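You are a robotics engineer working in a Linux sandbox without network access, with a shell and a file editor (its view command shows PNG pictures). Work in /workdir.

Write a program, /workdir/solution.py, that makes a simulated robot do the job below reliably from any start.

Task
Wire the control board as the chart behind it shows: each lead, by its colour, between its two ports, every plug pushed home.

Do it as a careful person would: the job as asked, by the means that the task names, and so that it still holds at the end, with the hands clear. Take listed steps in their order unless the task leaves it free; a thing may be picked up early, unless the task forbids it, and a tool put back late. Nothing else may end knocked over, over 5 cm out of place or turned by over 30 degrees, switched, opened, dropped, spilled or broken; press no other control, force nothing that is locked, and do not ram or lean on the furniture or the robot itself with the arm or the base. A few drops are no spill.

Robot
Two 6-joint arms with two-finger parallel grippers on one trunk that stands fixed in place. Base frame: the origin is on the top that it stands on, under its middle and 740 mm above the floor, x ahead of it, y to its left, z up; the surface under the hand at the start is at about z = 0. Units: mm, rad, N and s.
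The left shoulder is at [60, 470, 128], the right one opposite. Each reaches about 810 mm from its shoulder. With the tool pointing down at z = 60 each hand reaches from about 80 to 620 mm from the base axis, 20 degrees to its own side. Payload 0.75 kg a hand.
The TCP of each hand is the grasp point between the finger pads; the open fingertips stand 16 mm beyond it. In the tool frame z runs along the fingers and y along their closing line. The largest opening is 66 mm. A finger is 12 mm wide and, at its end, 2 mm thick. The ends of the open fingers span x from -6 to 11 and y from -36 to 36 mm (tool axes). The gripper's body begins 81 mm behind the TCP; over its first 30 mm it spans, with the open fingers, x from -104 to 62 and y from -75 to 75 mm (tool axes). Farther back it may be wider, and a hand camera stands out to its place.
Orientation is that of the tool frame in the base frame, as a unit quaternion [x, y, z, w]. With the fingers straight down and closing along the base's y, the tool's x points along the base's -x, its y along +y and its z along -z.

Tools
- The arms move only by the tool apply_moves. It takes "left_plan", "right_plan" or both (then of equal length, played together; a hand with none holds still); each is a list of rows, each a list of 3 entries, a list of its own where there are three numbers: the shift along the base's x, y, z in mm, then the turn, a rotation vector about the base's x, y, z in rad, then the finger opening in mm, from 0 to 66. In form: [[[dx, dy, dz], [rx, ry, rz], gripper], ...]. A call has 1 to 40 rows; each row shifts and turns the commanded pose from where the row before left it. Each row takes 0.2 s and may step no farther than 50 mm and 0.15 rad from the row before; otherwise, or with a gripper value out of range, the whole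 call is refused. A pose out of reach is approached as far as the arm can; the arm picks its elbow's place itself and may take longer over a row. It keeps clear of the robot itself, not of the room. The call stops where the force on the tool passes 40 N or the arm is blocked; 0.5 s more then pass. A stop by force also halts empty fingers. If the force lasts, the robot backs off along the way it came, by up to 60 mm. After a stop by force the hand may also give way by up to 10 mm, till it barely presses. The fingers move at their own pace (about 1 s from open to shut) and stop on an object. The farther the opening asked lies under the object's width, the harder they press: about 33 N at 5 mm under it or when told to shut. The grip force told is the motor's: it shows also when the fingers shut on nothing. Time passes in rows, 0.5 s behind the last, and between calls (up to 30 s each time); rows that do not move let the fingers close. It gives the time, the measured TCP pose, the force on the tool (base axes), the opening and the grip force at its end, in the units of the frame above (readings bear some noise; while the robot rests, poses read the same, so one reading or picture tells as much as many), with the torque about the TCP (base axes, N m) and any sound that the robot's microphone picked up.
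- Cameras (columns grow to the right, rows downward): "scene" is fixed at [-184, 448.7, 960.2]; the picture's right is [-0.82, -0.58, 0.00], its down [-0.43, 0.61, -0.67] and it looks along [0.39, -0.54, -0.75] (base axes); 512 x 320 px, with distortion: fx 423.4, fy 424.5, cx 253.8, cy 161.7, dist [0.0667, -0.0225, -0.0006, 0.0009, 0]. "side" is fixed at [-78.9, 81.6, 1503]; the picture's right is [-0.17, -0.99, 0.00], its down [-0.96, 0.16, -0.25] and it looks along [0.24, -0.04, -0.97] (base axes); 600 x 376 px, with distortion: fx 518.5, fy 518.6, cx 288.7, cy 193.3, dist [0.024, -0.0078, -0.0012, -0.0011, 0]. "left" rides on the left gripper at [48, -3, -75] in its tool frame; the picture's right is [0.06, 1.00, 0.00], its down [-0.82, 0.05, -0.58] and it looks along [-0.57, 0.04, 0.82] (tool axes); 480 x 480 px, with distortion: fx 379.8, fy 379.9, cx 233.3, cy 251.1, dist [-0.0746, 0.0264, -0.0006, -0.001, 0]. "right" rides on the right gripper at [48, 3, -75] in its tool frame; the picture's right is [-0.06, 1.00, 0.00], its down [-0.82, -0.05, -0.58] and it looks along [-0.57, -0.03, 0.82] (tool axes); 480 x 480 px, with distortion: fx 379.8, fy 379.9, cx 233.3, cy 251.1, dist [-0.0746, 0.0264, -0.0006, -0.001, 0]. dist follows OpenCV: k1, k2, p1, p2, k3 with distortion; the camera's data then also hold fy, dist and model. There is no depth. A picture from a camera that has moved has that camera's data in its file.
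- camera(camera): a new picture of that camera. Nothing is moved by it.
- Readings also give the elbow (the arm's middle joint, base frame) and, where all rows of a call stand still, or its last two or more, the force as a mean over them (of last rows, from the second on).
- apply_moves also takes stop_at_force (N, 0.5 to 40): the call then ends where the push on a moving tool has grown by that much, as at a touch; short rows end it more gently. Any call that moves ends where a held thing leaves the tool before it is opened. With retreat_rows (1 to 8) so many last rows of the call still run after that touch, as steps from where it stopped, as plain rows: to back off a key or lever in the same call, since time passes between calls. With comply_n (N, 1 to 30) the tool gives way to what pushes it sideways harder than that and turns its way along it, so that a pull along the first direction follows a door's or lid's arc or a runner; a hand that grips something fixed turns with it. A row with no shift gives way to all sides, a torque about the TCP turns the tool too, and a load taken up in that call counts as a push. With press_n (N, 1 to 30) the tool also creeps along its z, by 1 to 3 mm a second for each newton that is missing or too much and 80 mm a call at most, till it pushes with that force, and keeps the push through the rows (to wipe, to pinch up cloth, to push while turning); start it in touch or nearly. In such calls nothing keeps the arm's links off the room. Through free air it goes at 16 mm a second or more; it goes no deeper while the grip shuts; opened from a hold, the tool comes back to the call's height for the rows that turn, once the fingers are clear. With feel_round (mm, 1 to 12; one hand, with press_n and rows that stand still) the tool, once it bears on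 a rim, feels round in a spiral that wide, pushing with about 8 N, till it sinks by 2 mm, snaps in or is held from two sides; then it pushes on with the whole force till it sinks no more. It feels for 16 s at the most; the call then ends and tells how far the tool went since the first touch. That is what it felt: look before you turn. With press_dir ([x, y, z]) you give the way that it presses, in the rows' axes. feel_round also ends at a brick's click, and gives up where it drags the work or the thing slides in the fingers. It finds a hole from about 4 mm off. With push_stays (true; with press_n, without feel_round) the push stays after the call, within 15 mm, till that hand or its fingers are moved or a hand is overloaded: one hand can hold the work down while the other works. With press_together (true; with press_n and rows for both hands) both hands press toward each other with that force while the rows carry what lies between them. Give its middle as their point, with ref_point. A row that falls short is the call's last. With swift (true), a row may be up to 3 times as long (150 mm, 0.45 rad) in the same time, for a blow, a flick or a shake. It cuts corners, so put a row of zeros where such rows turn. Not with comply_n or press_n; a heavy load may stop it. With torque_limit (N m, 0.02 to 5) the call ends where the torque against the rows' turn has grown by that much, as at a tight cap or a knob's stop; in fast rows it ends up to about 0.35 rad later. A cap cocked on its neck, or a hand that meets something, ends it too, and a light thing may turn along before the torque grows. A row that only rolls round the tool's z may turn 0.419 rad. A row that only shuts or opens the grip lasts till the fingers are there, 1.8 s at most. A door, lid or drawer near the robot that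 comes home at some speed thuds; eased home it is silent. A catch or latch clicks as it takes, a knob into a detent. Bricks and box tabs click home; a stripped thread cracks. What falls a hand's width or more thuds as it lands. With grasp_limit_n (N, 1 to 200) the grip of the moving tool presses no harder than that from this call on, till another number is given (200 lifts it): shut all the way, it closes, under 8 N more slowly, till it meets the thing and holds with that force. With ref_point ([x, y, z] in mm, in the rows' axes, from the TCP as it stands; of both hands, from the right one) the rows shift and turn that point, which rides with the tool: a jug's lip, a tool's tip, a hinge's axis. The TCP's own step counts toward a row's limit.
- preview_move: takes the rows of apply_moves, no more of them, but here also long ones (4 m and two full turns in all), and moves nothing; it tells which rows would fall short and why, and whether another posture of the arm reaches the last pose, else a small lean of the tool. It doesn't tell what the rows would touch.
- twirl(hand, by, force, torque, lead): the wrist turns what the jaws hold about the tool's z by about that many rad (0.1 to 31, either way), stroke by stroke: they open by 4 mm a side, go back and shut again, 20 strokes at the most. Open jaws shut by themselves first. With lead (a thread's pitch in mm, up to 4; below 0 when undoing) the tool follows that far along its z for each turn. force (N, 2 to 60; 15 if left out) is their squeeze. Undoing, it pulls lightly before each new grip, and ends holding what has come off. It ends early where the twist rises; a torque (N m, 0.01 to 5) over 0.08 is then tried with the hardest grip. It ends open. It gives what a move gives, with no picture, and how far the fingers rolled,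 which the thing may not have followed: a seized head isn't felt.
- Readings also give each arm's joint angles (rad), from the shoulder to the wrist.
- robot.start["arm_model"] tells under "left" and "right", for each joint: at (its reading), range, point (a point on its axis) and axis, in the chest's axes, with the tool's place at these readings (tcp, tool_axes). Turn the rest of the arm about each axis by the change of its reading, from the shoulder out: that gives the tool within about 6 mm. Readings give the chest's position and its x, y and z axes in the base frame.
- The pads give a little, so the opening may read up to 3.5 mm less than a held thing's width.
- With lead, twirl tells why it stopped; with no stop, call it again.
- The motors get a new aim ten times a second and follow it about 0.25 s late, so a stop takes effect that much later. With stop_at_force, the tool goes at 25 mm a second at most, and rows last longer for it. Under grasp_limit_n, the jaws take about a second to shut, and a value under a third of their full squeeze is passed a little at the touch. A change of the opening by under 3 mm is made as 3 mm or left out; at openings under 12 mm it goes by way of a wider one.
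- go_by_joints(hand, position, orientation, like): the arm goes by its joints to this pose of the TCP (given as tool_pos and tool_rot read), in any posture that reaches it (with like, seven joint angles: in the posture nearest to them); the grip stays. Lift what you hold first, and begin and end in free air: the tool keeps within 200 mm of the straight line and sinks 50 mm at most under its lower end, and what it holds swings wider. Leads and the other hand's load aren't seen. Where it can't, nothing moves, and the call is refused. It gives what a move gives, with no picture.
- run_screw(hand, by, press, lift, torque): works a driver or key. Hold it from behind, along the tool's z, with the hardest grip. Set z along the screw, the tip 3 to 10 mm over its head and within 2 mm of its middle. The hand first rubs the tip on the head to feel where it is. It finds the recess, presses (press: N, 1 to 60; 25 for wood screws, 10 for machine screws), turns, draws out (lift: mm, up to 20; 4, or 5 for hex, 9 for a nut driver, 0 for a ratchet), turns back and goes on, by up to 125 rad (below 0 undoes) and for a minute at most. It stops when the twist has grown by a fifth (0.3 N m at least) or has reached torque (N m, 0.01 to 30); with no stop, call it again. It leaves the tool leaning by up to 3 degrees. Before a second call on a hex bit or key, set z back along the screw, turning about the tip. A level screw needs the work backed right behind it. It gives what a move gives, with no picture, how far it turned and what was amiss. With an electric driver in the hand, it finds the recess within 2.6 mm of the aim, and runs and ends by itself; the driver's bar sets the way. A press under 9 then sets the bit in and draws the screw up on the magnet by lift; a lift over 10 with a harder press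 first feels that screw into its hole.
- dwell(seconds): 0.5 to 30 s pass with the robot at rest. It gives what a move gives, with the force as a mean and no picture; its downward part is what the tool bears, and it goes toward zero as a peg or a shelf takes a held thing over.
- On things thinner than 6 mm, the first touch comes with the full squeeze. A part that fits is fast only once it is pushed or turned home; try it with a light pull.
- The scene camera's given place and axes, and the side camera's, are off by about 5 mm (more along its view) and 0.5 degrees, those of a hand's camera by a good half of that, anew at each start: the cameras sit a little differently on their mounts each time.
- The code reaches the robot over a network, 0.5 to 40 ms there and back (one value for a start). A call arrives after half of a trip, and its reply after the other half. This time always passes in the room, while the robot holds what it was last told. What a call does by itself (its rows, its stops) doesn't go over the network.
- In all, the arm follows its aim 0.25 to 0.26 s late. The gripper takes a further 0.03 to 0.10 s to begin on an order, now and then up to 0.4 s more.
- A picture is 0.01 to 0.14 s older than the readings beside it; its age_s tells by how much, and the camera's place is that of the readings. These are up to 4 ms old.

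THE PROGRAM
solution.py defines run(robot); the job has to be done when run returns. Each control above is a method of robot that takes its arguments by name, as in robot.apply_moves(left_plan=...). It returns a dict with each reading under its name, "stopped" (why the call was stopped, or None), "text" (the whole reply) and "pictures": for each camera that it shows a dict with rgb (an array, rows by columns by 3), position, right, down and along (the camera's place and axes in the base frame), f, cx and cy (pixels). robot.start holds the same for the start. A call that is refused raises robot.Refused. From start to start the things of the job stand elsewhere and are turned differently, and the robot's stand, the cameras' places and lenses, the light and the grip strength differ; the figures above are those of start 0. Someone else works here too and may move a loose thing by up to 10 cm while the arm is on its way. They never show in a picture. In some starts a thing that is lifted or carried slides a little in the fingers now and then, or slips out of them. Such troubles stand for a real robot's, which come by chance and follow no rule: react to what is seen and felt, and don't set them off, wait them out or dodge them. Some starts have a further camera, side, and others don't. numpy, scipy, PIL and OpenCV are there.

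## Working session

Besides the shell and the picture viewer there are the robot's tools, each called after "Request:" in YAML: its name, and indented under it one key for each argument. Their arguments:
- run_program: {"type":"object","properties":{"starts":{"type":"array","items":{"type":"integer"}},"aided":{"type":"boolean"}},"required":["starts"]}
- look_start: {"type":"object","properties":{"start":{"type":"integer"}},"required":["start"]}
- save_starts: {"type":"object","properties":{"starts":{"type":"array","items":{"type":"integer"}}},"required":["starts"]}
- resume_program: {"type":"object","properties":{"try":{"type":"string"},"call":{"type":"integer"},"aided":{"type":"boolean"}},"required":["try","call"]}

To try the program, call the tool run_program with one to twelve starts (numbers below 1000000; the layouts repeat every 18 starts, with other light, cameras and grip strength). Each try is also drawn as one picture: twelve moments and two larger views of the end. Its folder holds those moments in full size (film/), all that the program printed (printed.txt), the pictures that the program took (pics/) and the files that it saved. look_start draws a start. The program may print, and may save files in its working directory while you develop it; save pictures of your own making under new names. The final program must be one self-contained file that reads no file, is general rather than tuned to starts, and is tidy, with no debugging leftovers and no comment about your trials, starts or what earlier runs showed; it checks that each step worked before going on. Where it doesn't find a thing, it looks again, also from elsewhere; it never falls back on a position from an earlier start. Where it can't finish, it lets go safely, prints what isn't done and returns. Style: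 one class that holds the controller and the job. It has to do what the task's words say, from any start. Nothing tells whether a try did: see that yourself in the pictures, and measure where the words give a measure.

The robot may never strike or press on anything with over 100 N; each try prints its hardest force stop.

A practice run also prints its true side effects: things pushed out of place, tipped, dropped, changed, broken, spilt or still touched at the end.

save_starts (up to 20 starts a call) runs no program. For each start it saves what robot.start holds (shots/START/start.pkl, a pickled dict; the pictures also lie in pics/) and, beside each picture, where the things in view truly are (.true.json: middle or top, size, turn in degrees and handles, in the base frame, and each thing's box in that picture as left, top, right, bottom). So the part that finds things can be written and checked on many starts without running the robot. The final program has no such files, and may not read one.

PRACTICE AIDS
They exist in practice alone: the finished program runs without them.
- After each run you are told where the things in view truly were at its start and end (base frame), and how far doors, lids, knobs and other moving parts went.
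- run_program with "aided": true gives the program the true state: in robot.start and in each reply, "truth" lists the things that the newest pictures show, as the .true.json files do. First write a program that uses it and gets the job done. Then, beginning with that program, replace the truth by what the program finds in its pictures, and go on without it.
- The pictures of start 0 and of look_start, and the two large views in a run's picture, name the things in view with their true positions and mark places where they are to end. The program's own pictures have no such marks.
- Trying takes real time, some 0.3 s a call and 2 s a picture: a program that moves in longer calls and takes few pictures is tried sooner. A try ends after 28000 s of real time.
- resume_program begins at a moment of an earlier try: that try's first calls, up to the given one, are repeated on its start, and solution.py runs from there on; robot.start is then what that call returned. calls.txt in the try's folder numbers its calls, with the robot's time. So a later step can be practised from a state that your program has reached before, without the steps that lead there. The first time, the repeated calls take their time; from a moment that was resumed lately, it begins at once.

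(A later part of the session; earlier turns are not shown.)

```bash
cd /workdir && cp solution.py final_037.py && rm -rf src_037 && cp -r src src_037 && ls runs | tail -20 && ls runs/037_start3609 && ls runs/037_start3609/film | head -20 && ls runs/037_start3609/pics | wc -l && cat runs/037_start3609/printed.txt | tail -20 && wc -l src/*.py
```

```text
036_start223
036_start225
036_start226
036_start227
036_start230
036_start232
036_start233
036_start237
037_start3600
037_start3601
037_start3603
037_start3605
037_start3607
037_start3609
037_start3611
037_start3614
037_start3616
037_start3617
037_start3621
037_start3627
calls.txt
film
film.png
pics
printed.txt
solution.py
00_0s.png
01_52s.png
02_109s.png
03_251s.png
04_391s.png
05_620s.png
06_857s.png
07_1064s.png
08_1313s.png
09_1799s.png
10_2216s.png
11_2724s.png
806
Not done: leads not wired or not home: green
   467 src/a_geom.py
   361 src/b_plug.py
   222 src/c_ctrl.py
   190 src/d_look.py
    47 src/e1.py
    17 src/e10.py
    41 src/e11.py
    12 src/e12.py
    21 src/e13.py
    13 src/e14.py
    21 src/e15.py
    23 src/e2.py
    28 src/e20.py
    25 src/e3.py
    72 src/e4.py
    57 src/e5.py
    14 src/e6.py
    61 src/e7.py
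    40 src/e8.py
    20 src/e9.py
   278 src/e_hand.py
   294 src/f_plan.py
   169 src/g_job.py
    50 src/h_resume.py
    49 src/x_dev.py
  2592 total
```

View /workdir/runs/037_start3609/film.png

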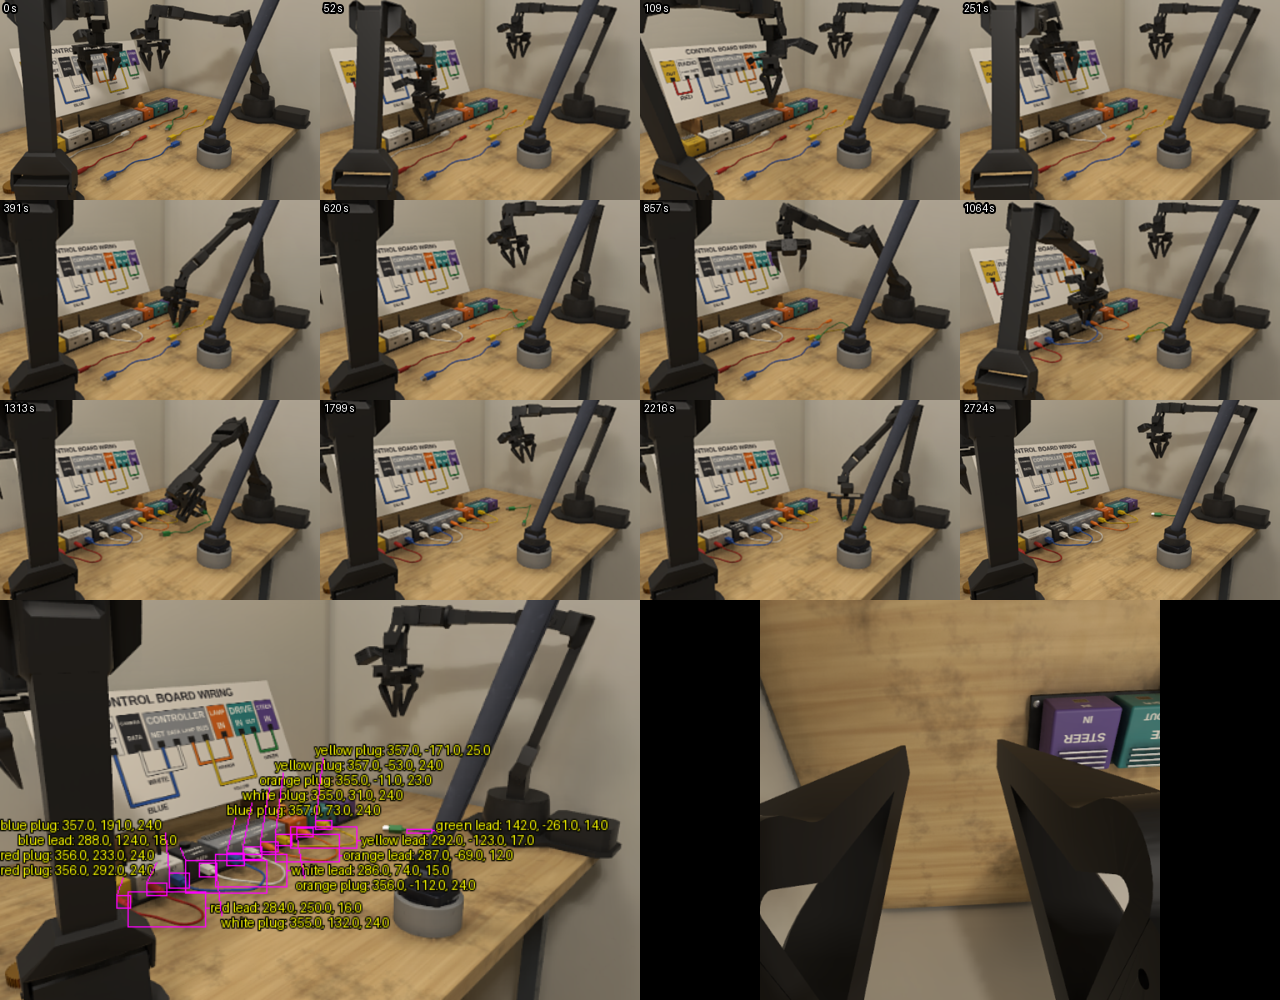

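```bash
cd /workdir && cat src/g_job.py src/f_plan.py
```

```text
    # ------------------------------------------------------------------------ the job

    def wire(self, colour, hand, plug, slew, port, stations, tail):
        """Takes a plug, carries it to its port and pushes it home."""
        grip = usual_grip(colour)
        self.tried[colour].append((hand, slewed(plug, slew) @ grip))
        view = self.hover(hand, slewed(plug, slew) @ grip)
        if view is None:
            return
        self.take_stock()
        plug = next((T for T in self.loose[colour] if apart(T, plug) < 25 and T[:, 0] @ plug[:, 0] > 0.9), plug)
        seen = self.see_lying(view, colour, plug, 5)
        if seen is None or finger_room(self.room(colour), slewed(seen, slew) @ grip, girth(colour)[0]) < 1.5:
            say('  not takeable', seen is None)  #D
            return
        held = self.pick(hand, colour, seen, slew)
        stations = [T @ grip for T in [raised(slewed(lying(seen, colour), slew), 3), *stations]]
        if held is None or not sits_well(held):
            self.tried[colour].append((HANDS[hand == "left"], stations[0]))
            self.put_back(hand, stations[:1])
            return
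        self.stale |= self.extent(colour)
        if self.go(hand, *stations[1:]) and self.insert(hand, colour, held, port):
            self.let_go(hand)
            self.plugged[port] = colour
            self.stale |= around(body_middle(tail), 60) | around(self.socket(port, 90)[:3, 3], 40)
            self.secure(hand, port)
        else:
            self.put_back(hand, stations)

    def shift(self, colour, hand, hold, size, grip, stations, goal):
        """Takes a lead by a plug or by its cable, and lays that end down elsewhere."""
        self.tried[colour] += [("shift", hold @ grip), ("goal", goal)]
        if self.hover(hand, hold @ grip) is None:
            return
        self.take_stock()
        across = np.arange(-size[0] / 2 - 8, size[0] / 2 + 8.1, 0.5)
        profile = read_map(self.likes[colour], apply(hold, grid((-4, 0, 4), across, [0]))).reshape(3, -1).mean(0)
        target = hold @ pose(shift=(0, profile @ across / max(profile.sum(), 1), 0)) @ grip
        if profile.sum() < size[0] or finger_room(self.room(colour), target, size[0]) < 1.5:
            say('  no cable', profile.sum())  #D
            return
        self.grip[hand] = size[0] + 9
        if all(self.settle(hand, raised(target, over), tries) for over, tries in ((18, 1), (7, 1), (0, 3))):
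            opening = self.set_grip(hand, 0)
            say('  pinched', opening)  #D
            if opening < 1.2:
                self.set_grip(hand, size[0] + 9)
                self.settle(hand, raised(target, -2), 2)
                opening = self.set_grip(hand, 0)
                say('  pinched', opening)  #D
            if opening < size[0] + 2:
                self.stale |= self.extent(colour) | around(goal[:3, 3], 60)
                self.lay_down(hand, [T @ grip for T in stations], raised(target, 3), 1.5 if size[0] > THICK else 6)
        self.let_go(hand)

    def unplug(self, colour, hand, hold, size, grip, stations, goal):
        """Draws the wired plug of a half-wired lead out again, and lays the lead down elsewhere."""
        port = self.other_end(colour, None)[1]
        self.tried[colour].append(("goal", goal))
        if self.see_plugged(hand, port) is None:
            self.strike(port)
            return
        self.grip[hand] = size[0] + 9
        if all(self.settle(hand, raised(hold @ grip, over), 2) for over in (18, 0)) and self.close_on(hand, size[0]):
            self.latched.discard(port)
            drawn = self.go(hand, stations[0] @ grip, pace=6, rest=1)
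            say('  drawn', drawn, self.reply[hand + '_gripper_width'])  #D
            if drawn and self.holds(hand):
                self.popped = False
                self.strike(port)
                self.stale |= self.extent(colour) | around(goal[:3, 3], 60)
                self.lay_down(hand, [T @ grip for T in stations[1:]], stations[1] @ grip, 1.5)
        self.let_go(hand)

    def advance(self, colour, may_shift, limit):
        """One step on with a lead: a plug into its port if that can well be done, else into a better place.

        The limit is what a shift may cost; wiring may cost a detour more.
        """
        self.look_for(colour)
        room, loops = self.room(colour), self.loops()
        say('LEAD', colour, [degs(offset(inverse(self.board()) @ T))[[0, 1, 5]] for T in self.loose[colour]], 't', self.reply['t']); dump(self)  #D
        cost, wiring = self.cheapest(self.wirings(colour, room, loops), self.can_wire)
        if may_shift and cost > DETOUR + 30:
            other_cost, shifting = self.cheapest(self.shifts(colour, room, loops), self.can_shift)
            if other_cost < min(cost - DETOUR, limit):
                say(' SHIFT', round(other_cost), shifting[1], shifting[3][0], cost, apply(inverse(self.board()), [shifting[2][:3, 3], shifting[5][-1][:3, 3], shifting[6][:3, 3]])[:, :2].ravel(), np.degrees(heading(shifting[6])))  #D
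                self.shift(*shifting)
                return
        if cost < limit + DETOUR:
            say(' WIRE', round(cost), wiring[1], wiring[4], round(wiring[3] / DEG), apply(inverse(self.board()), [T[:3, 3] for T in [wiring[2]] + wiring[5][4:-4] + [wiring[6]]])[:, :2].ravel())  #D
            self.wire(*wiring)
        else: say(' NO WAY', cost, locals().get('other_cost'))  #D

    def work_on(self, colour, limit):
        """Wires one lead. If the second plug takes steps that cost more than the limit, or too many, the first
        is taken out again, lest other leads be wired across this one."""
        for free, steps in ((2, 4), (1, 5)):
            for step in range(1, steps + 1):
                if len(self.free_ports(colour)) == free:
                    self.advance(colour, step < steps, limit if free == 1 else np.inf)
                if self.popped:
                    self.check_all()
        if len(self.free_ports(colour)) == 1:
            self.look_for(colour)
            _, towing = self.cheapest(self.tows(colour, self.room(colour), self.loops()), self.can_shift)
            say('LEAD', colour, [degs(offset(inverse(self.board()) @ T))[[0, 1, 5]] for T in self.loose[colour]], 't', self.reply['t']); dump(self)  #D
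            say(' SHIFT', round(min(_, 9999)), towing and towing[1], 'UNPLUG', towing and apply(inverse(self.board()), towing[6][:3, 3])[:2])  #D
            if towing is not None:
                self.unplug(*towing)

    def wire_all(self):
        """Works on each open lead in turn, twice over if need be; one that makes no headway waits for the others."""
        turns = dict.fromkeys(self.chart, 0)
        while waiting := [colour for colour in self.chart if self.free_ports(colour) and turns[colour] < 2]:
            self.survey(self.stale)
            self.take_stock()
            for colour in waiting:
                if not self.loose[colour]:
                    self.look_for(colour)
            say('ORDER', {c: np.round(self.urgency(c)) for c in waiting})  #D
            colour = min(waiting, key=lambda each: (turns[each], self.urgency(each)))
            for limit in (DETOUR * (1 + 2 * turns[colour]), DETOUR * (1.5 + 3 * turns[colour])):
                self.work_on(colour, limit)
            turns[colour] += 1

    def check_all(self):
        """Looks at each plug once more and pushes home what has come loose; gives the leads that aren't done."""
        home, popped, before = set(), self.popped, (self.snaps, len(self.plugged))
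        self.popped = False
        for port in sorted(self.plugged):
            hand = self.nearer_hand(self.socket(port)[:3, 3])
            above = raised(self.socket(port) @ usual_grip(self.plugged[port]), 45)
            if self.travel(hand, above, 90, 0) and self.secure(hand, port):
                home.add(port)
        if self.popped or (popped and before == (self.snaps, len(self.plugged))):
            self.latched.clear()
        return [colour for colour, ports in self.chart.items() if not set(ports) <= home & self.latched]

    def prepare(self):
        """Finds the board, calibrates the arms and reads the chart; gives what went wrong, if anything."""
        for hand in HANDS:
            self.park(hand)
        first = self.find_board()
        if first is None:
            return "the board wasn't found"
        for hand in (first, HANDS[first == "left"]):
            if not self.calibrate(hand) and not self.calibrate(hand):
                return f"the {hand} hand's camera couldn't make out the board"
        self.lay_out_bench()
        return None if self.read_chart() else "the chart couldn't be read"

    def run(self):
        trouble = self.prepare()
        if trouble is None:
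            self.survey(self.strip(330, 420))
            for _ in range(3):
                self.wire_all()
                undone = self.check_all()
                if not undone:
                    break
            else:
                trouble = "leads not wired or not home: " + ", ".join(undone)
        for hand in (self.busy, HANDS[self.busy == "left"]):
            self.let_go(hand)
            self.park(hand)
        print("All leads are wired." if trouble is None else "Not done: " + trouble)

    # ------------------------------------------------------------------------ taking stock

    def free_ports(self, colour):
        return [port for port in self.chart[colour] if port not in self.plugged]

    def take_stock(self):
        """Reads the leads and their loose plugs off the map."""
        field = self.bench & self.strip(450, 500)
        self.likes = {colour: (likeness(self.tone, colour) * field).astype(np.float32) for colour in LEADS}
        self.likes["white"] *= ~widened(self.likes["blue"] > 0.5, 2.5)
        for colour, ports in self.chart.items():
            ends, self.loose[colour] = [self.socket(port) for port in ports if port in self.plugged], []
            for plug in spot_plugs(self.likes[colour], LEADS[colour][0]) if len(ends) < 2 else []:
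                if not ends or (len(ends) == 1 and 50 < apart(plug, ends[0]) < CABLE + 2 * BODY + 25):
                    ends.append(plug)
                    self.loose[colour].append(plug)

    def extent(self, colour):
        """The cells of the map that a lead with a loose plug covers, and those next to them."""
        labels = cv2.connectedComponents(np.uint8(widened(self.likes[colour] > 0.4, 10)))[1]
        own = [labels[around(body_middle(plug), 3)].max() for plug in self.loose[colour]]
        return widened(np.isin(labels, own) & (labels > 0), 10)

    def look_for(self, colour):
        """Looks where a lead should be, and ever farther round that, till all its loose plugs are found."""
        near = self.extent(colour) & ~self.stale
        for wanted in (near, widened(near | self.extent(colour) | self.stale, 110), self.strip(400, 480)):
            self.survey(wanted)
            self.take_stock()
            if len(self.loose[colour]) == len(self.free_ports(colour)):
                break

    def loops(self):
        """The cells of the map that the wired leads hang over or enclose."""
        cells = np.zeros(self.bench.shape, np.float32)
        for colour, ports in self.chart.items():
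            if not self.free_ports(colour):
                left, right = (PORTS[port][0] for port in ports)
                radius, depth = max((left - right) / 2 + 10, 48), 168 - 0.37 * (left - right)
                ends = map_pixels(apply(self.board(), [(x, (left + right) / 2, 0) for x in (0, radius - depth)]))
                cv2.line(cells, *np.int32(ends).tolist(), 1.0, int(2 * radius))
        return cells

    def other_leads(self, colour):
        """The cells of the map that are taken by all but this lead."""
        cells = np.max([like for each, like in self.likes.items() if each != colour], 0) > 0.45
        cells &= ~widened(self.likes[colour] > 0.5, 1.5)
        for each, plugs in self.loose.items():
            for plug in plugs:
                nose = apply(plug, (nose_length(each) / 2, 0, 0))
                cells = cells & ~around(nose, 10) if each == colour else cells | around(nose, 6)
        return cells

    def room(self, colour):
        """How far each cell of the map is from all that is in the way of this lead."""
        return room_from(self.other_leads(colour) | ~(self.bench & self.strip(450, 500)))

    def cable(self, colour, plug, length):
        """Points along a lying plug and so much of its cable, one to each STEP."""
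        return np.array([*apply(plug, grid(np.arange(-STEP, -BODY, -STEP), [0], [0])),
                         *(T[:3, 3] for T in follow_cable(self.likes[colour], plug, length))])

    def covered(self, colour, points, others):
        """Which of these points of a lead have one of the others lying over them."""
        above = np.max([read_map(self.likes[each], points) for each in others] + [np.zeros(len(points))], 0) > 0.5
        return above & (read_map(self.likes[colour], points) < 0.4)

    def caught(self, colour, plug):
        """How far behind a plug's front its cable last runs under a wired lead; 0 if it doesn't."""
        points = self.cable(colour, plug, 140)
        middles = (points[1:] + points[:-1]) / 2
        wired = [each for each in self.chart if not self.free_ports(each)]
        under = self.covered(colour, points[1:], wired) | self.covered(colour, middles, wired)
        return STEP * (2 + np.flatnonzero(under).max()) if under.any() else 0

    def urgency(self, colour):
        """Lowest for the lead to go on with: one half wired, else one that lies on top, near the board or with
        one plug already in a wired loop."""
        if len(self.free_ports(colour)) == 1 or not self.loose[colour]:
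            return -np.inf
        points = np.vstack([self.cable(colour, plug, CABLE / 2) for plug in self.loose[colour]])
        others = [each for each in self.chart if each != colour and self.free_ports(each)]
        covered = self.covered(colour, points, others)
        enclosed = read_map(self.loops(), [body_middle(plug) for plug in self.loose[colour]]).max()
        return 40 * min(covered.sum(), 3) - 30 * enclosed - np.mean(apply(inverse(self.board()), points)[:, 0])

    # ------------------------------------------------------------------------ planning

    def clear_of_board(self, target, width):
        """Whether fingers that open round a thing of this width stay off the modules and the plugs in them."""
        hand = inverse(self.board()) @ target
        flare = apply(hand, grid((-16, 20), np.array([-1, 1]) * (width / 2 + 29.5), [-32]))
        x, y, _ = apply(hand, grid((-8, 4, 16), np.linspace(-1, 1, 7) * (width / 2 + 18), [-12])).T
        return (np.all((flare[:, 0] < -1) | (np.abs(flare[:, 1]) > BOARD_END))
                and not any(np.any((x > -BODY - BOOT) & (np.abs(y - PORTS[port][0]) < 9)) for port in self.plugged))

    def on_bench(self, point):
        return read_map(self.bench.view(np.uint8), point + grid((-12, 12), (-12, 12), [0])).all()

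    def cornered(self, point):
        """By how much a place is too near a shoulder for the hands to work there."""
        return max(200 - min(np.linalg.norm(self.arm[hand]["point"][0][:2] - point[:2]) for hand in HANDS), 0)

    def may_lie(self, T):
        """Whether a place is on the open bench before the board."""
        x, y, _ = apply(inverse(self.board()), T[:3, 3])
        return (x < -50 and abs(y) < BOARD_END + 40 and T[0, 3] > 70
                and self.on_bench(T[:3, 3]) and self.cornered(T[:3, 3]) < 25)

    def can_turn(self, hand, start, end, turn):
        """Whether the arm reaches two poses, and its wrist can turn from one to the other by about so much."""
        first = self.reaches(hand, start)
        last = None if first is None else self.reaches(hand, end)
        if last is None or min(first[2], last[2]) < 0.75:
            return False
        return abs((last[5] - last[0] - first[5] + first[0]) * (1 if hand == "left" else -1) - turn) < np.pi

    def feasible(self, hand, poses):
        """Whether the arm can come down to the first of these poses, go through them all and rise again."""
        poses = [raised(poses[0], 50), *poses, raised(poses[-1], 50)]
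        q = self.reaches(hand, poses[0])
        return q is not None and self.route(hand, poses[1:], poses[0], q, 60) is not None

    def other_end(self, colour, plug):
        """The pose of a lead's other plug, and its port if it is plugged in."""
        for port in self.chart[colour]:
            if port in self.plugged:
                return self.socket(port), port
        others = [other for other in self.loose[colour] if other is not plug]
        return others[0] if others else bent(plug, 0, CABLE + BODY), None

    def turn_home(self, plug, other, port, taken):
        """The turn that points a plug at its port without winding up the cable; taken is the other plug's port."""
        way = wrap(bearing(other[:3, 3], plug[:3, 3]) - self.state[3])
        if taken is not None:
            way = wrap(way - np.pi) + (np.pi if port < taken else -np.pi)
        return -way - wrap(heading(plug) - self.state[3] - way)

    def carriers(self, colour, plug, port, turn):
        """The hands that can take a lying plug and bring it to a port, each with the least slew that it needs."""
        grip, found = usual_grip(colour), []
        for hand in HANDS:
            if self.reaches(hand, self.socket(port) @ grip) is None:
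                continue
            for slew in np.array([0, 12, 24]) * np.sign(turn) * DEG:
                target = slewed(plug, slew) @ grip
                if (self.clear_of_board(target, girth(colour)[0])
                        and self.can_turn(hand, target, self.socket(port) @ grip, turn - slew)):
                    found.append((hand, slew))
                    break
        return found

    def dead_end(self, colour, port):
        """Whether, with one plug in this port, the other can lie nowhere on the bench so that a hand can wire it."""
        socket, second = self.socket(port), sum(self.chart[colour]) - port
        for aside in 100 * np.tan(np.arange(-80, 81, 10) * DEG):
            tail = hanging(socket, self.socket(port, 140)[:3, 3] + [0, aside, 0], 1)
            if self.may_lie(tail) and self.carriers(colour, tail, second, self.turn_home(tail, socket, second, port)):
                return False
        return True

    def awkwardness(self, colour, plug, other, taken, ports, room, loops, weight=1):
        """What speaks against leaving a loose plug in a place; weight is that of its lying badly for the hands."""
        body = apply(plug, [(0, 0, 0), MIDDLE, (-BODY, 0, 0)])
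        cost = 1.5 * max(30 - read_map(room, body).min(), 0) + 100 * read_map(loops, body).max()
        cost += 2.5 * self.cornered(body[1]) + 60 * (not self.may_lie(plug))
        turns = {port: self.turn_home(plug, other, port, taken) for port in ports}
        slews = [abs(slew) for port in ports for _, slew in self.carriers(colour, plug, port, turns[port])]
        return cost + 12 * min(map(abs, turns.values())) + weight * min(slews + [50 * DEG]) / DEG

    def repeats(self, colour, kind, T, within):
        """How often this kind of thing was tried with a lead at about this place."""
        return sum(each == kind and apart(T, before) < within for each, before in self.tried[colour])

    def hindrance(self, colour, room, target, width, kind):
        """What speaks against a grip: too little room for the fingers, and that it was tried before."""
        clearance = finger_room(room, target, width)
        again = (60 if kind == "shift" else 120) * self.repeats(colour, kind, target, 12)
        return np.inf if clearance < 2.5 else 40 * max(6 - clearance, 0) + again

    def wirings(self, colour, room, loops):
        """Ways to bring a loose plug to a port, as costs and the arguments of wire()."""
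        grip, free = usual_grip(colour), self.free_ports(colour)
        dead_ends = [port for port in free if len(free) == 2 and self.dead_end(colour, port)]
        for plug, port in itertools.product(self.loose[colour], free):
            other, taken = self.other_end(colour, plug)
            turn = self.turn_home(plug, other, port, taken)
            hands = self.carriers(colour, plug, port, turn)
            start = np.r_[plug[:2, 3], CARRY]
            end = self.socket(port, nose_length(colour) + 35, CARRY - PORT_Z)[:3, 3]
            aside = apply(inverse(self.board()), start)[1]
            tugs = [apply(self.board(), (x, np.clip(aside + y, -340, 340), CARRY))
                    for x in (-200, -290) for y in (-150, -75, 0, 75, 150)] if taken is None else []
            for stops in [[]] + [[tug] for tug in tugs if self.on_bench(tug)] if hands else []:
                points = np.array([start, *stops, end])
                cost = 0.04 * np.linalg.norm(np.diff(points, axis=0), axis=1).sum()
                if taken is None:
                    dragged, tangle = trail([*points, self.socket(port, 40)[:3, 3]], body_middle(other), loops)
                    tail = hanging(self.socket(port), dragged, 0.87)
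                    crossed = np.sin(bearing(other[:3, 3], start) - self.state[3]) * (1 if port == free[1] else -1)
                    cost += tangle + 120 * max(crossed, 0) + 250 * (port in dead_ends)
                    cost += self.awkwardness(colour, tail, self.socket(port), port, [sum(free) - port], room, loops)
                else:
                    tail = other
                    cost += 60 * read_map(loops, start)[0] + 400 * (self.caught(colour, plug) > 0) + 12 * abs(turn)
                for hand, slew in hands:
                    stations = [flat(*start, heading(plug) + slew)]
                    stations += [T for stop in stops for T in glide(stations[0], stop, 0)]
                    stations += glide(stations[-1], end, turn - slew)
                    shoulder = self.arm[hand]["point"][0][:2]
                    stretch = np.linalg.norm(shoulder - points[[0, -1], :2], axis=1) @ (0.02, 0.05)
                    extra = self.hindrance(colour, room, slewed(plug, slew) @ grip, girth(colour)[0], hand)
                    yield cost + stretch + extra + abs(slew) / DEG, (colour, hand, plug, slew, port, stations, tail)

    def holds_on(self, colour, plug, room, loops):
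        """Ways to take hold of a loose plug or of the cable behind it.

        Gives, by its distance from the plug's front, each hold's pose and size and its grips as cost, pose and hand.
        """
        holds = [(BODY / 2, plug @ pose(shift=MIDDLE), girth(colour))]
        holds += [(BODY + STEP * (k + 1), T, (THICK, THICK))
                  for k, T in enumerate(follow_cable(self.likes[colour], plug, 132)) if k >= 5 and k % 3 == 2]
        found, caught = [], self.caught(colour, plug)
        for back, hold, size in holds:
            grips = []
            for flip, tilt in grid((0, np.pi), (0, 20, -20)):
                grip = flat(0, 0, 0, flip) @ grip_on(size, 5, LEAN, tilt * DEG)
                cost = self.hindrance(colour, room, hold @ grip, size[0], "shift") + abs(tilt) + flip
                cost += 0.4 * back + 1.5 * max(back - 110, 0)
                cost += 100 * read_map(loops, hold[:3, 3])[0] + 300 * (back < caught)
                if cost < np.inf and self.clear_of_board(hold @ grip, size[0]):
                    grips += [(cost, grip, hand) for hand in HANDS if self.reaches(hand, hold @ grip) is not None]
            if grips and read_map(self.likes[colour], hold[:3, 3])[0] > 0.4:
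                found.append((back, hold, size, grips))
        return sorted(found, key=lambda each: min(grip[0] for grip in each[3]))[:5]

    def shifts(self, colour, room, loops):
        """Ways to lay a loose plug in a better place, by its body or cable, as costs and arguments of shift()."""
        for plug in self.loose[colour]:
            other, taken = self.other_end(colour, plug)
            for back, hold, size, grips in self.holds_on(colour, plug, room, loops):
                for cost, place in places_round(other, CABLE + BODY - back, taken is not None):
                    place = flat(*place[:2, 3], hold[2, 3], heading(place))
                    goal = place @ inverse(hold) @ plug
                    goal = goal if taken is None else hanging(other, goal[:3, 3], 0.95)
                    change = np.linalg.norm(gap(plug, goal) * [1, 1, 1, 70, 70, 70])
                    if change < 25 or not self.may_lie(place) or not self.may_lie(goal):
                        continue
                    cost += 0.05 * change + 60 * read_map(loops, place[:3, 3])[0]
                    cost += 40 * self.repeats(colour, "goal", goal, 20)
                    cost += self.awkwardness(colour, goal, other, taken, self.free_ports(colour), room, loops,
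                                             4 if back < BODY else 1.5)
                    if taken is None:
                        dragged, tangle = trail([plug[:3, 3], goal[:3, 3]], body_middle(other), loops)
                        cost += tangle + 2.5 * self.cornered(dragged) + 4 * max(back - 80, 0)
                    stations = [raised(hold, LIFT)]
                    stations += glide(stations[0], raised(place, LIFT)[:3, 3], wrap(heading(place) - heading(hold)))
                    for extra, grip, hand in grips:
                        yield cost + extra, (colour, hand, hold, size, grip, stations, goal)

    def tows(self, colour, room, loops):
        """Ways to tow a half-wired lead onto the open bench by its wired plug, as costs and arguments of unplug()."""
        (hold, port), size = self.other_end(colour, None), girth(colour)
        tail = body_middle((self.loose[colour] or [bent(hold, 0, CABLE + BODY)])[0])
        out = [self.socket(port, nose_length(colour) + 35, up) for up in (0, CARRY - PORT_Z)]
        for place in apply(self.board(), grid(np.arange(-290, -120, 40), np.arange(-360, 361, 40), [size[1] / 2])):
            span, way = np.linalg.norm(place - tail), bearing(tail, place)
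            dragged, tangle = trail([place, place], tail, loops)
            goal, other = flat(*place, way), flat(*(dragged if span > TRAIL else tail), way + np.pi)
            if span < CABLE or not self.may_lie(goal):
                continue
            cost = tangle + max(TRAIL + 100 - span, 0) + 40 * self.repeats(colour, "goal", goal, 50)
            cost += 20 * max(10 - finger_room(room, goal @ usual_grip(colour), size[0]), 0)
            cost += sum(self.awkwardness(colour, *ends, None, self.chart[colour], room, loops)
                        for ends in ((goal, other), (other, goal)))
            stations = out + glide(out[1], raised(goal, LIFT)[:3, 3], wrap(way - heading(hold)))
            for hand in HANDS:
                yield cost, (colour, hand, hold, size, usual_grip(colour), stations, goal)

    def can_wire(self, colour, hand, plug, slew, port, stations, _):
        path = [slewed(plug, slew), *stations, self.socket(port, 40), self.socket(port)]
        return self.feasible(hand, [T @ usual_grip(colour) for T in path])

    def can_shift(self, _, hand, hold, size, grip, stations, __):
        place = raised(stations[-1], -LIFT)
        return (self.clear_of_board(place @ grip, size[0])
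                and self.can_turn(hand, hold @ grip, place @ grip, wrap(heading(place) - heading(hold)))
                and self.feasible(hand, [T @ grip for T in [hold, *stations, place]]))

    def cheapest(self, ways, possible):
        """The cheapest of the ways that the arms can go, as its cost and arguments."""
        ways = sorted((way for way in ways if way[0] < np.inf), key=lambda way: way[0])
        return next((way for way in ways if possible(*way[1])), (np.inf, None))
```

```bash
cd /workdir && cat src/e_hand.py; cat build.sh final.sh odd.sh sm2.sh lg.sh
```

```text
    # ------------------------------------------------------------------------ seeing a plug from close by

    def see_lying(self, view, colour, plug, doubt):
        """A lying plug's pose from a close picture, less any roll, or None; it may be off its place by doubt."""
        height, steps, fits = girth(colour)[1], np.linspace(-1, 1, 11), []
        turns = grid([0], [0], steps[1::2] * 2 * doubt * DEG)
        shifts = grid(np.linspace(-2, 2, 21) * doubt, steps * doubt * 0.6, [0])
        for roll in (0, 90, 45, -45):
            R = pose((roll * DEG, 0, 0))
            expected = inverse(view["eye"]) @ raised(plug, 1.5 * bool(roll)) @ R
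            guess, _ = search_plug(view, expected, colour, turns @ R[:3, :3], shifts @ R[:3, :3])
            found, share = fit_plug(view, guess, colour, spread(3, 3, 4, 8, 6, 4), guess)
            fits.append((share - 0.25 * bool(roll), roll, view["eye"] @ found @ inverse(R)))
            if share > 0.75:
                break
        share, roll, seen = max(fits, key=lambda each: each[0])
        middle, eye = body_middle(seen), view["eye"][:3, 3]
        say('   lying', round(share, 2), roll, np.r_[middle[2] - height / 2, np.degrees(np.arcsin(seen[2, :2]))], (inverse(plug) @ seen)[:2, 3]); note(plug=inverse(view["eye"]) @ seen @ pose((roll * DEG, 0, 0)), col=colour, stage='lying')  #D
        if not roll and abs(middle[2] - height / 2) < 2.5 and abs(seen[2, 0]) < 0.08:
            middle = eye + (middle - eye) * (eye[2] - height / 2) / (eye[2] - middle[2])
            level = inverse(view["eye"]) @ flat(*middle, heading(seen)) @ pose(shift=-MIDDLE)
            seen = view["eye"] @ fit_plug(view, level, colour, spread(3, 3, 0.3, 0.3, 0.3, 4), level)[0]
        return seen if share > 0.45 else None

    def see_held(self, view, colour, held):
        """The held plug's pose in the hand's frame, or None where the picture doesn't show it there."""
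        mount = self.mount[view["hand"]]
        expected = inverse(mount) @ held
        guess, _ = search_plug(view, expected, colour, grid([0], np.arange(-16, 17, 2) * DEG, [0]),
                               grid([-1, 0, 1], [0], [-0.5, 0, 0.5]))
        seen, share = fit_plug(view, expected, colour, about_pads(spread(1, 0.3, 0.4, 0.7, 5, 0.7)), guess)
        if share < 0.75:
            guess, _ = search_plug(view, expected, colour, grid([0], np.arange(-36, 37, 4) * DEG, [0]),
                                   grid(np.arange(-10, 10.1, 0.8), [0], np.arange(-7, 4.1, 1.2)))
            slipped, more = fit_plug(view, guess, colour, spread(3, 0.3, 2, 0.7, 5, 0.7), guess)
            slip = offset(inverse(expected) @ slipped)
            if more > share + 0.1 + 0.02 * np.linalg.norm(slip[:3]) + 0.01 * abs(slip[4]) / DEG:
                seen, share = slipped, more
        say('   held', round(share, 2), degs(offset(inverse(expected) @ seen))); note(plug=seen, col=colour, stage='held')  #D
        return mount @ seen if share > 0.4 else None

    def see_plugged(self, hand, port):
        """How far the plug in a port stands out from being home, or None where there is no such plug."""
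        colour, best = self.plugged[port], (0.25, None)
        for aside in (0, 20, -20):
            self.grip[hand] = 30
            target = raised(self.socket(port) @ flat(0, 0, 0, aside * DEG) @ usual_grip(colour), 45)
            if not self.travel(hand, target, height=0):
                continue
            view = dict(self.snap(hand), plugged=True)
            if not self.register(view) and not self.register(view, coarse=True):
                continue
            expected = inverse(view["eye"]) @ self.socket(port)
            guess, _ = search_plug(view, expected, colour, np.zeros((1, 3)),
                                   grid(np.arange(-11, 2, 0.7), (-1, 0, 1), (-1, 0, 1)))
            seen, share = fit_plug(view, expected, colour, spread(6, 0.5, 0.3, 1, 1.5, 1.5), guess)
            if share < 0.3:
                guess, _ = search_plug(view, expected, colour, grid([0], (-8, 0, 8), (-12, -6, 0, 6, 12)) * DEG,
                                       grid(np.arange(-9, 0), np.arange(-4, 4.1), [0]))
                skewed, more = fit_plug(view, guess, colour, spread(2, 1, 1, 6, 3, 3), guess)
                if more > 0.6:
                    seen, share = skewed, more
            say('   plugged', port, round(share, 2), degs(offset(inverse(expected) @ seen))); note(plug=seen, col=colour, stage='plugged')  #D
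            if share > best[0]:
                best = (share, -(inverse(expected) @ seen)[0, 3])
            if share > 0.45:
                break
        return best[1]

    # ------------------------------------------------------------------------ taking and putting down

    def hover(self, hand, target):
        """Enters a picture from a little above a grip into the map."""
        self.grip[hand] = 40
        if not self.travel(hand, raised(target, 50), rest=2):
            return None
        view = self.snap(hand)
        self.forget()
        self.chart_bench(view, 1.2)
        return view

    def settle(self, hand, target, tries):
        """Goes to a pose nearby and corrects what friction leaves; False if the hand comes down on something."""
        for _ in range(tries):
            moved = self.go(hand, target, pace=10, rest=1)
            miss, borne = gap(target, self.hand_pose(hand))[:3], self.reply[hand + "_force"][2]
            if not moved or (miss[2] > 3.2 and borne > 8):
                say('   blocked', miss, self.reply[hand + '_force'])  #D
                return False
            if np.linalg.norm(miss) < 0.8 or borne > 12:
                break
        return True

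    def let_go(self, hand):
        """Takes the load off the fingers, opens them and rises."""
        if self.grip[hand] == 0:
            self.follow(hand, [self.q[hand]])
            self.set_grip(hand, 26)
        self.rise(hand, 80)

    def close_on(self, hand, width):
        """Shuts the fingers, once more if they stop on a plug's edges; says whether they hold it by this width."""
        opening = self.set_grip(hand, 0)
        if width - 0.5 < opening < width + 6:
            self.set_grip(hand, opening + 4)
            opening = self.set_grip(hand, 0)
        say('   gripped', opening)  #D
        return width - 2.7 < opening < width + 1

    def rolled(self, hand, colour):
        """Whether the shut fingers have a square plug by its narrow faces or by its edges."""
        (width, height), opening = girth(colour), self.reply[hand + "_gripper_width"]
        return width > height and (abs(opening - height + 1.1) < 1.3 or width + 1 < opening < width + 6)

    def tip_over(self, hand, colour, plug):
        """Lifts a plug held by its narrow faces, rolls it where the arm has room to, and lets it slide off flat."""
        grip, start = usual_grip(colour), raised(plug, 40)
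        other, taken = self.other_end(colour, plug)
        tether = np.inf if taken is None else max(apart(plug, other) + 1, TRAIL)
        roll = 55 * DEG * (-1) ** sum(kind == "rolled" for kind, _ in self.tried[colour])
        places = grid(np.arange(-120, 121, 40), np.arange(-120, 121, 40), np.arange(-90, 91, 30), (1, -1))
        for x, y, yaw, way in sorted(places, key=lambda each: np.hypot(*each[:2]) + abs(each[2]) + 100 * (each[3] < 0)):
            place = pose(shift=(x, y, 0)) @ start @ flat(0, 0, 0, yaw * DEG)
            end = place @ pose((way * roll, 0, 0)) @ grip
            path = [start @ grip, place @ grip, end, end @ pose(shift=(0, 0, -45))]
            ahead, _, up = apply(inverse(self.board()) @ end, grid((-104, 62), (-75, 75), (-81, -200))).T
            if (np.all((ahead < -45) | (up > TOP + 12)) and self.may_lie(place) and apart(place, other) < tether
                    and self.reaches(hand, end) is not None and self.feasible(hand, path)):
                say('   tipped', round(way * roll / DEG), x, y, yaw)  #D
                if self.go(hand, *path[:3], pace=15):
                    self.set_grip(hand, 56)
                    self.go(hand, path[3], raised(path[1], 50))
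                return

    def pick(self, hand, colour, plug, slew):
        """Takes a lying plug by its sides and lifts it; gives its pose in the hand's frame, or None."""
        width = girth(colour)[0]
        self.grip[hand] = width + 9 + 15 * abs(slew)
        for over, tries in ((18, 1), (7, 1), (0, 3)):
            level, pitch = slewed(lying(plug, colour), slew), np.clip(np.arcsin(plug[2, 0]), -18 * DEG, 12 * DEG)
            grip = grip_on(girth(colour), ALONG, LEAN + pitch)
            if abs(pitch) < 6 * DEG or self.reaches(hand, level @ grip) is None:
                grip = usual_grip(colour)
            if not self.settle(hand, raised(level @ grip, over), tries):
                return None
            if over != 7:
                seen = self.see_lying(self.snap(hand), colour, plug, 2.5)
                plug = plug if seen is None else seen
        shift = offset(grip @ inverse(self.hand_pose(hand)) @ slewed(plug, slew)) * [1, 0, 1, 0, 1, 0]
        if not self.close_on(hand, width):
            if self.rolled(hand, colour):
                self.tried[colour].append(("rolled", level))
                self.stale |= self.extent(colour)
                self.tip_over(hand, colour, level)
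                self.stale |= around(self.hand_pose(hand)[:3, 3], 80)
            return None
        self.go(hand, raised(self.hand_pose(hand), 30), rest=1)
        return self.see_held(self.snap(hand), colour, inverse(grip) @ nudge(shift))

    def put_back(self, hand, stations):
        """Carries what the hand still holds back along the stations, and lets go of it at the first."""
        if self.holds(hand):
            nearest = np.argmin([np.linalg.norm(gap(self.hand_pose(hand), station)[:3]) for station in stations])
            self.go(hand, *stations[nearest::-1])
        self.let_go(hand)

    def lay_down(self, hand, stations, start, lowest):
        """Carries what the hand holds through the stations and lowers it; back to the start if it gets caught."""
        if not self.go(hand, *stations, pace=18):
            self.put_back(hand, [start, *stations])
            return
        for over in (15, lowest):
            self.settle(hand, raised(stations[-1], over - LIFT), 1)

    # ------------------------------------------------------------------------ plugging in

    def socket(self, port, out=0.0, up=0.0):
        """The pose of a plug that is home in a port, or so far before and above that."""
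        return self.board() @ pose(shift=(-out, PORTS[port][0], PORT_Z + up))

    def nose_place(self, hand, nose, port):
        """Where a point of the hand is from a port's mouth, in the board's axes, and how the joints shift it."""
        T, J = forward(self.arm[hand], self.q[hand])
        mouth = inverse(self.socket(port))
        shifts = J[:3] + np.cross(J[3:].T, T[:3, :3] @ nose).T
        return apply(mouth @ self.hand_pose(hand), nose), mouth[:3, :3] @ shifts

    def line_up(self, hand, nose, port, place):
        """Short, fine moves of the nose till it is at the mouth; the wrist's joints, which move in jerks, rest."""
        at, J = self.nose_place(hand, nose, port)
        for out, gain in ((2.5, 1.0),) + ((0.3, 0.7),) * 7:
            way = (place - at - [out, 0, 0]) * gain
            way[0] = max(way[0], -1.5)
            self.follow(hand, [self.q[hand] + np.r_[np.linalg.solve(J[:, :3], way), 0, 0, 0]], rest=1)
            at, J = self.nose_place(hand, nose, port)
            say('   crept', 0, at - place)  #D
            if at[0] > -1.3 and np.abs(at - place)[1:].max() < 0.8:
                break

    def push(self, hand, nose, port, length, place):
        """Pushes the nose along the port's axis with a growing force; gives how deep it went.

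        It ends once the plug has snapped in and been pressed to the bottom, strays off the axis or is on the face.
        """
        unloaded, lag = self.aim[hand] - self.slack[hand] - self.q[hand], self.slack[hand][:3]
        wrist, lift, snaps = self.aim[hand][3:], 0.0, self.snaps
        at, J = self.nose_place(hand, nose, port)
        for force in range(4, 29, 4):
            lift += 0.5 * (place[2] - at[2]) * (force > 4)
            way = np.clip(length + 0.7 - at[0], 0.5, 2.5), (place[1] - at[1]) * (at[0] < -0.8), place[2] - at[2] + lift
            aim = np.r_[self.q[hand][:3] + unloaded[:3] + lag + np.linalg.solve(J[:, :3], way), wrist]
            aim += J[0] / 1000 * force / STIFFNESS
            free = self.send(hand, [(self.aim[hand] + aim) / 2, aim, aim])
            at, J = self.nose_place(hand, nose, port)
            say('   push', force, at, self.reply[hand + '_force'])  #D
            if free:
                self.slack[hand] = aim - self.q[hand] - unloaded
            if self.snaps > snaps:
                self.latched.add(port)
            elif np.abs(at - place)[1:].max() > 2.3:
                return 0 if at[0] < 4 else at[0]
            elif force >= 8 and at[0] < min(force / 4 - 1.2, 3):
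                break
            firm = np.linalg.norm(self.reply[hand + "_force"]) > (18 if self.snaps > snaps else 30)
            if firm or not free or at[0] > length + 3:
                break
        return length if self.snaps > snaps else at[0]

    def insert(self, hand, colour, held, port):
        """Brings the held plug into a port; False if it sits badly in the fingers or finds no way in."""
        length = nose_length(colour)
        for aside, up in ((0, 0), (0, 0), (0, 0.9), (0, -0.9), (1, 0), (-1, 0), (0, 1.8), (0, -1.8)):
            arrived = self.go(hand, self.socket(port, length + 35, 5) @ inverse(held), pace=15, rest=1)
            if not arrived and not self.holds(hand):
                return False
            view = self.snap(hand)
            marks = self.register(view) or self.register(view, coarse=True)
            held = self.see_held(view, colour, held)
            if held is None or not sits_well(held):
                return False
            if not marks or not all(self.go(hand, self.socket(port, length + out) @ inverse(held), pace=10, rest=rest)
                                    for out, rest in ((20, 0), (11, 1))):
                continue
            marks = self.register(self.snap(hand))
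            say('   marks', marks)  #D
            nose, place = apply(held, (length, 0, 0)), np.array([0, aside, up])
            self.line_up(hand, nose, port, place)
            if self.push(hand, nose, port, length, place) > 3:
                return True
            self.go(hand, self.socket(port, length + 8) @ inverse(held), pace=12)
        return False

    def strike(self, port):
        """Notes that a port is empty again."""
        del self.plugged[port]
        self.latched.discard(port)
        self.stale |= around(self.socket(port, 80)[:3, 3], 100)

    def secure(self, hand, port):
        """Looks whether the plug in a port is home; if not, or if it wasn't heard to latch, pushes it on."""
        colour = self.plugged[port]
        grip, length = grip_on(girth(colour), ALONG + 2), nose_length(colour)
        for tries_left in (3, 2, 1, 0):
            out = self.see_plugged(hand, port)
            if out is None:
                self.strike(port)
                return False
            home = out < (0.35 if tries_left == 3 else 0.8) and port in self.latched
            if home or not tries_left:
                return home
            self.grip[hand] = girth(colour)[0] + 9
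            if all(self.settle(hand, raised(self.socket(port, out) @ grip, over), 2) for over in (18, 0)):
                nose = apply(inverse(self.hand_pose(hand)) @ self.socket(port, out), (length, 0, 0))
                self.set_grip(hand, 0)
                if self.push(hand, nose, port, length, np.zeros(3)) > length - 0.5:
                    self.latched.add(port)
            self.let_go(hand)
#!/bin/sh
cd /workdir && cat src/a_geom.py src/b_plug.py src/c_ctrl.py src/d_look.py src/e_hand.py src/f_plan.py src/g_job.py src/x_dev.py > solution.py && python -m py_compile solution.py
#!/bin/bash
cd /workdir
cat src/{a_geom,b_plug,c_ctrl,d_look,e_hand,f_plan,g_job}.py | grep -v '#D$' > solution.py
printf '\n\ndef run(robot):\n    Wiring(robot).run()\n' >> solution.py
python lint.py solution.py
#!/bin/bash
for d in runs/$1_start*; do s=$(basename $d); echo "== $s"; ./sm2.sh $s 190 | sed -e 's/P \(P \)*S/P S/' -e 's/ CHECK <END t [0-9.]* snaps 12 \[0, 1, 2, 3, 4, 5, 6, 7, 8, 9, 10, 11\]>/ p0:1:0/' | grep -v -E '\| (WIRE [0-9]+ (left|right) [0-9]+ -?[0-9]+ g[0-9.]+ P S p[0-9]+:[0-9.]+:[-0-9.]+|SHIFT [0-9]+ (left|right) [0-9]+ [a-z0-9]+ g[0-9.]+)$' | grep -v '^$'; done
#!/bin/bash
./sm.sh $1 | sed -e 's/\( p[0-9]*:[0-9.]*:[-0-9.]*\)\{8,\}/ CHECK/' | cut -c1-${2:-200}
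#!/bin/bash
awk -F'[][]' -v a=$2 -v b=$3 '$2>=a && $2<=b' runs/$1/out.txt | sed -e 's/array(//g' -e 's/  */ /g' | cut -c1-${4:-100}
```

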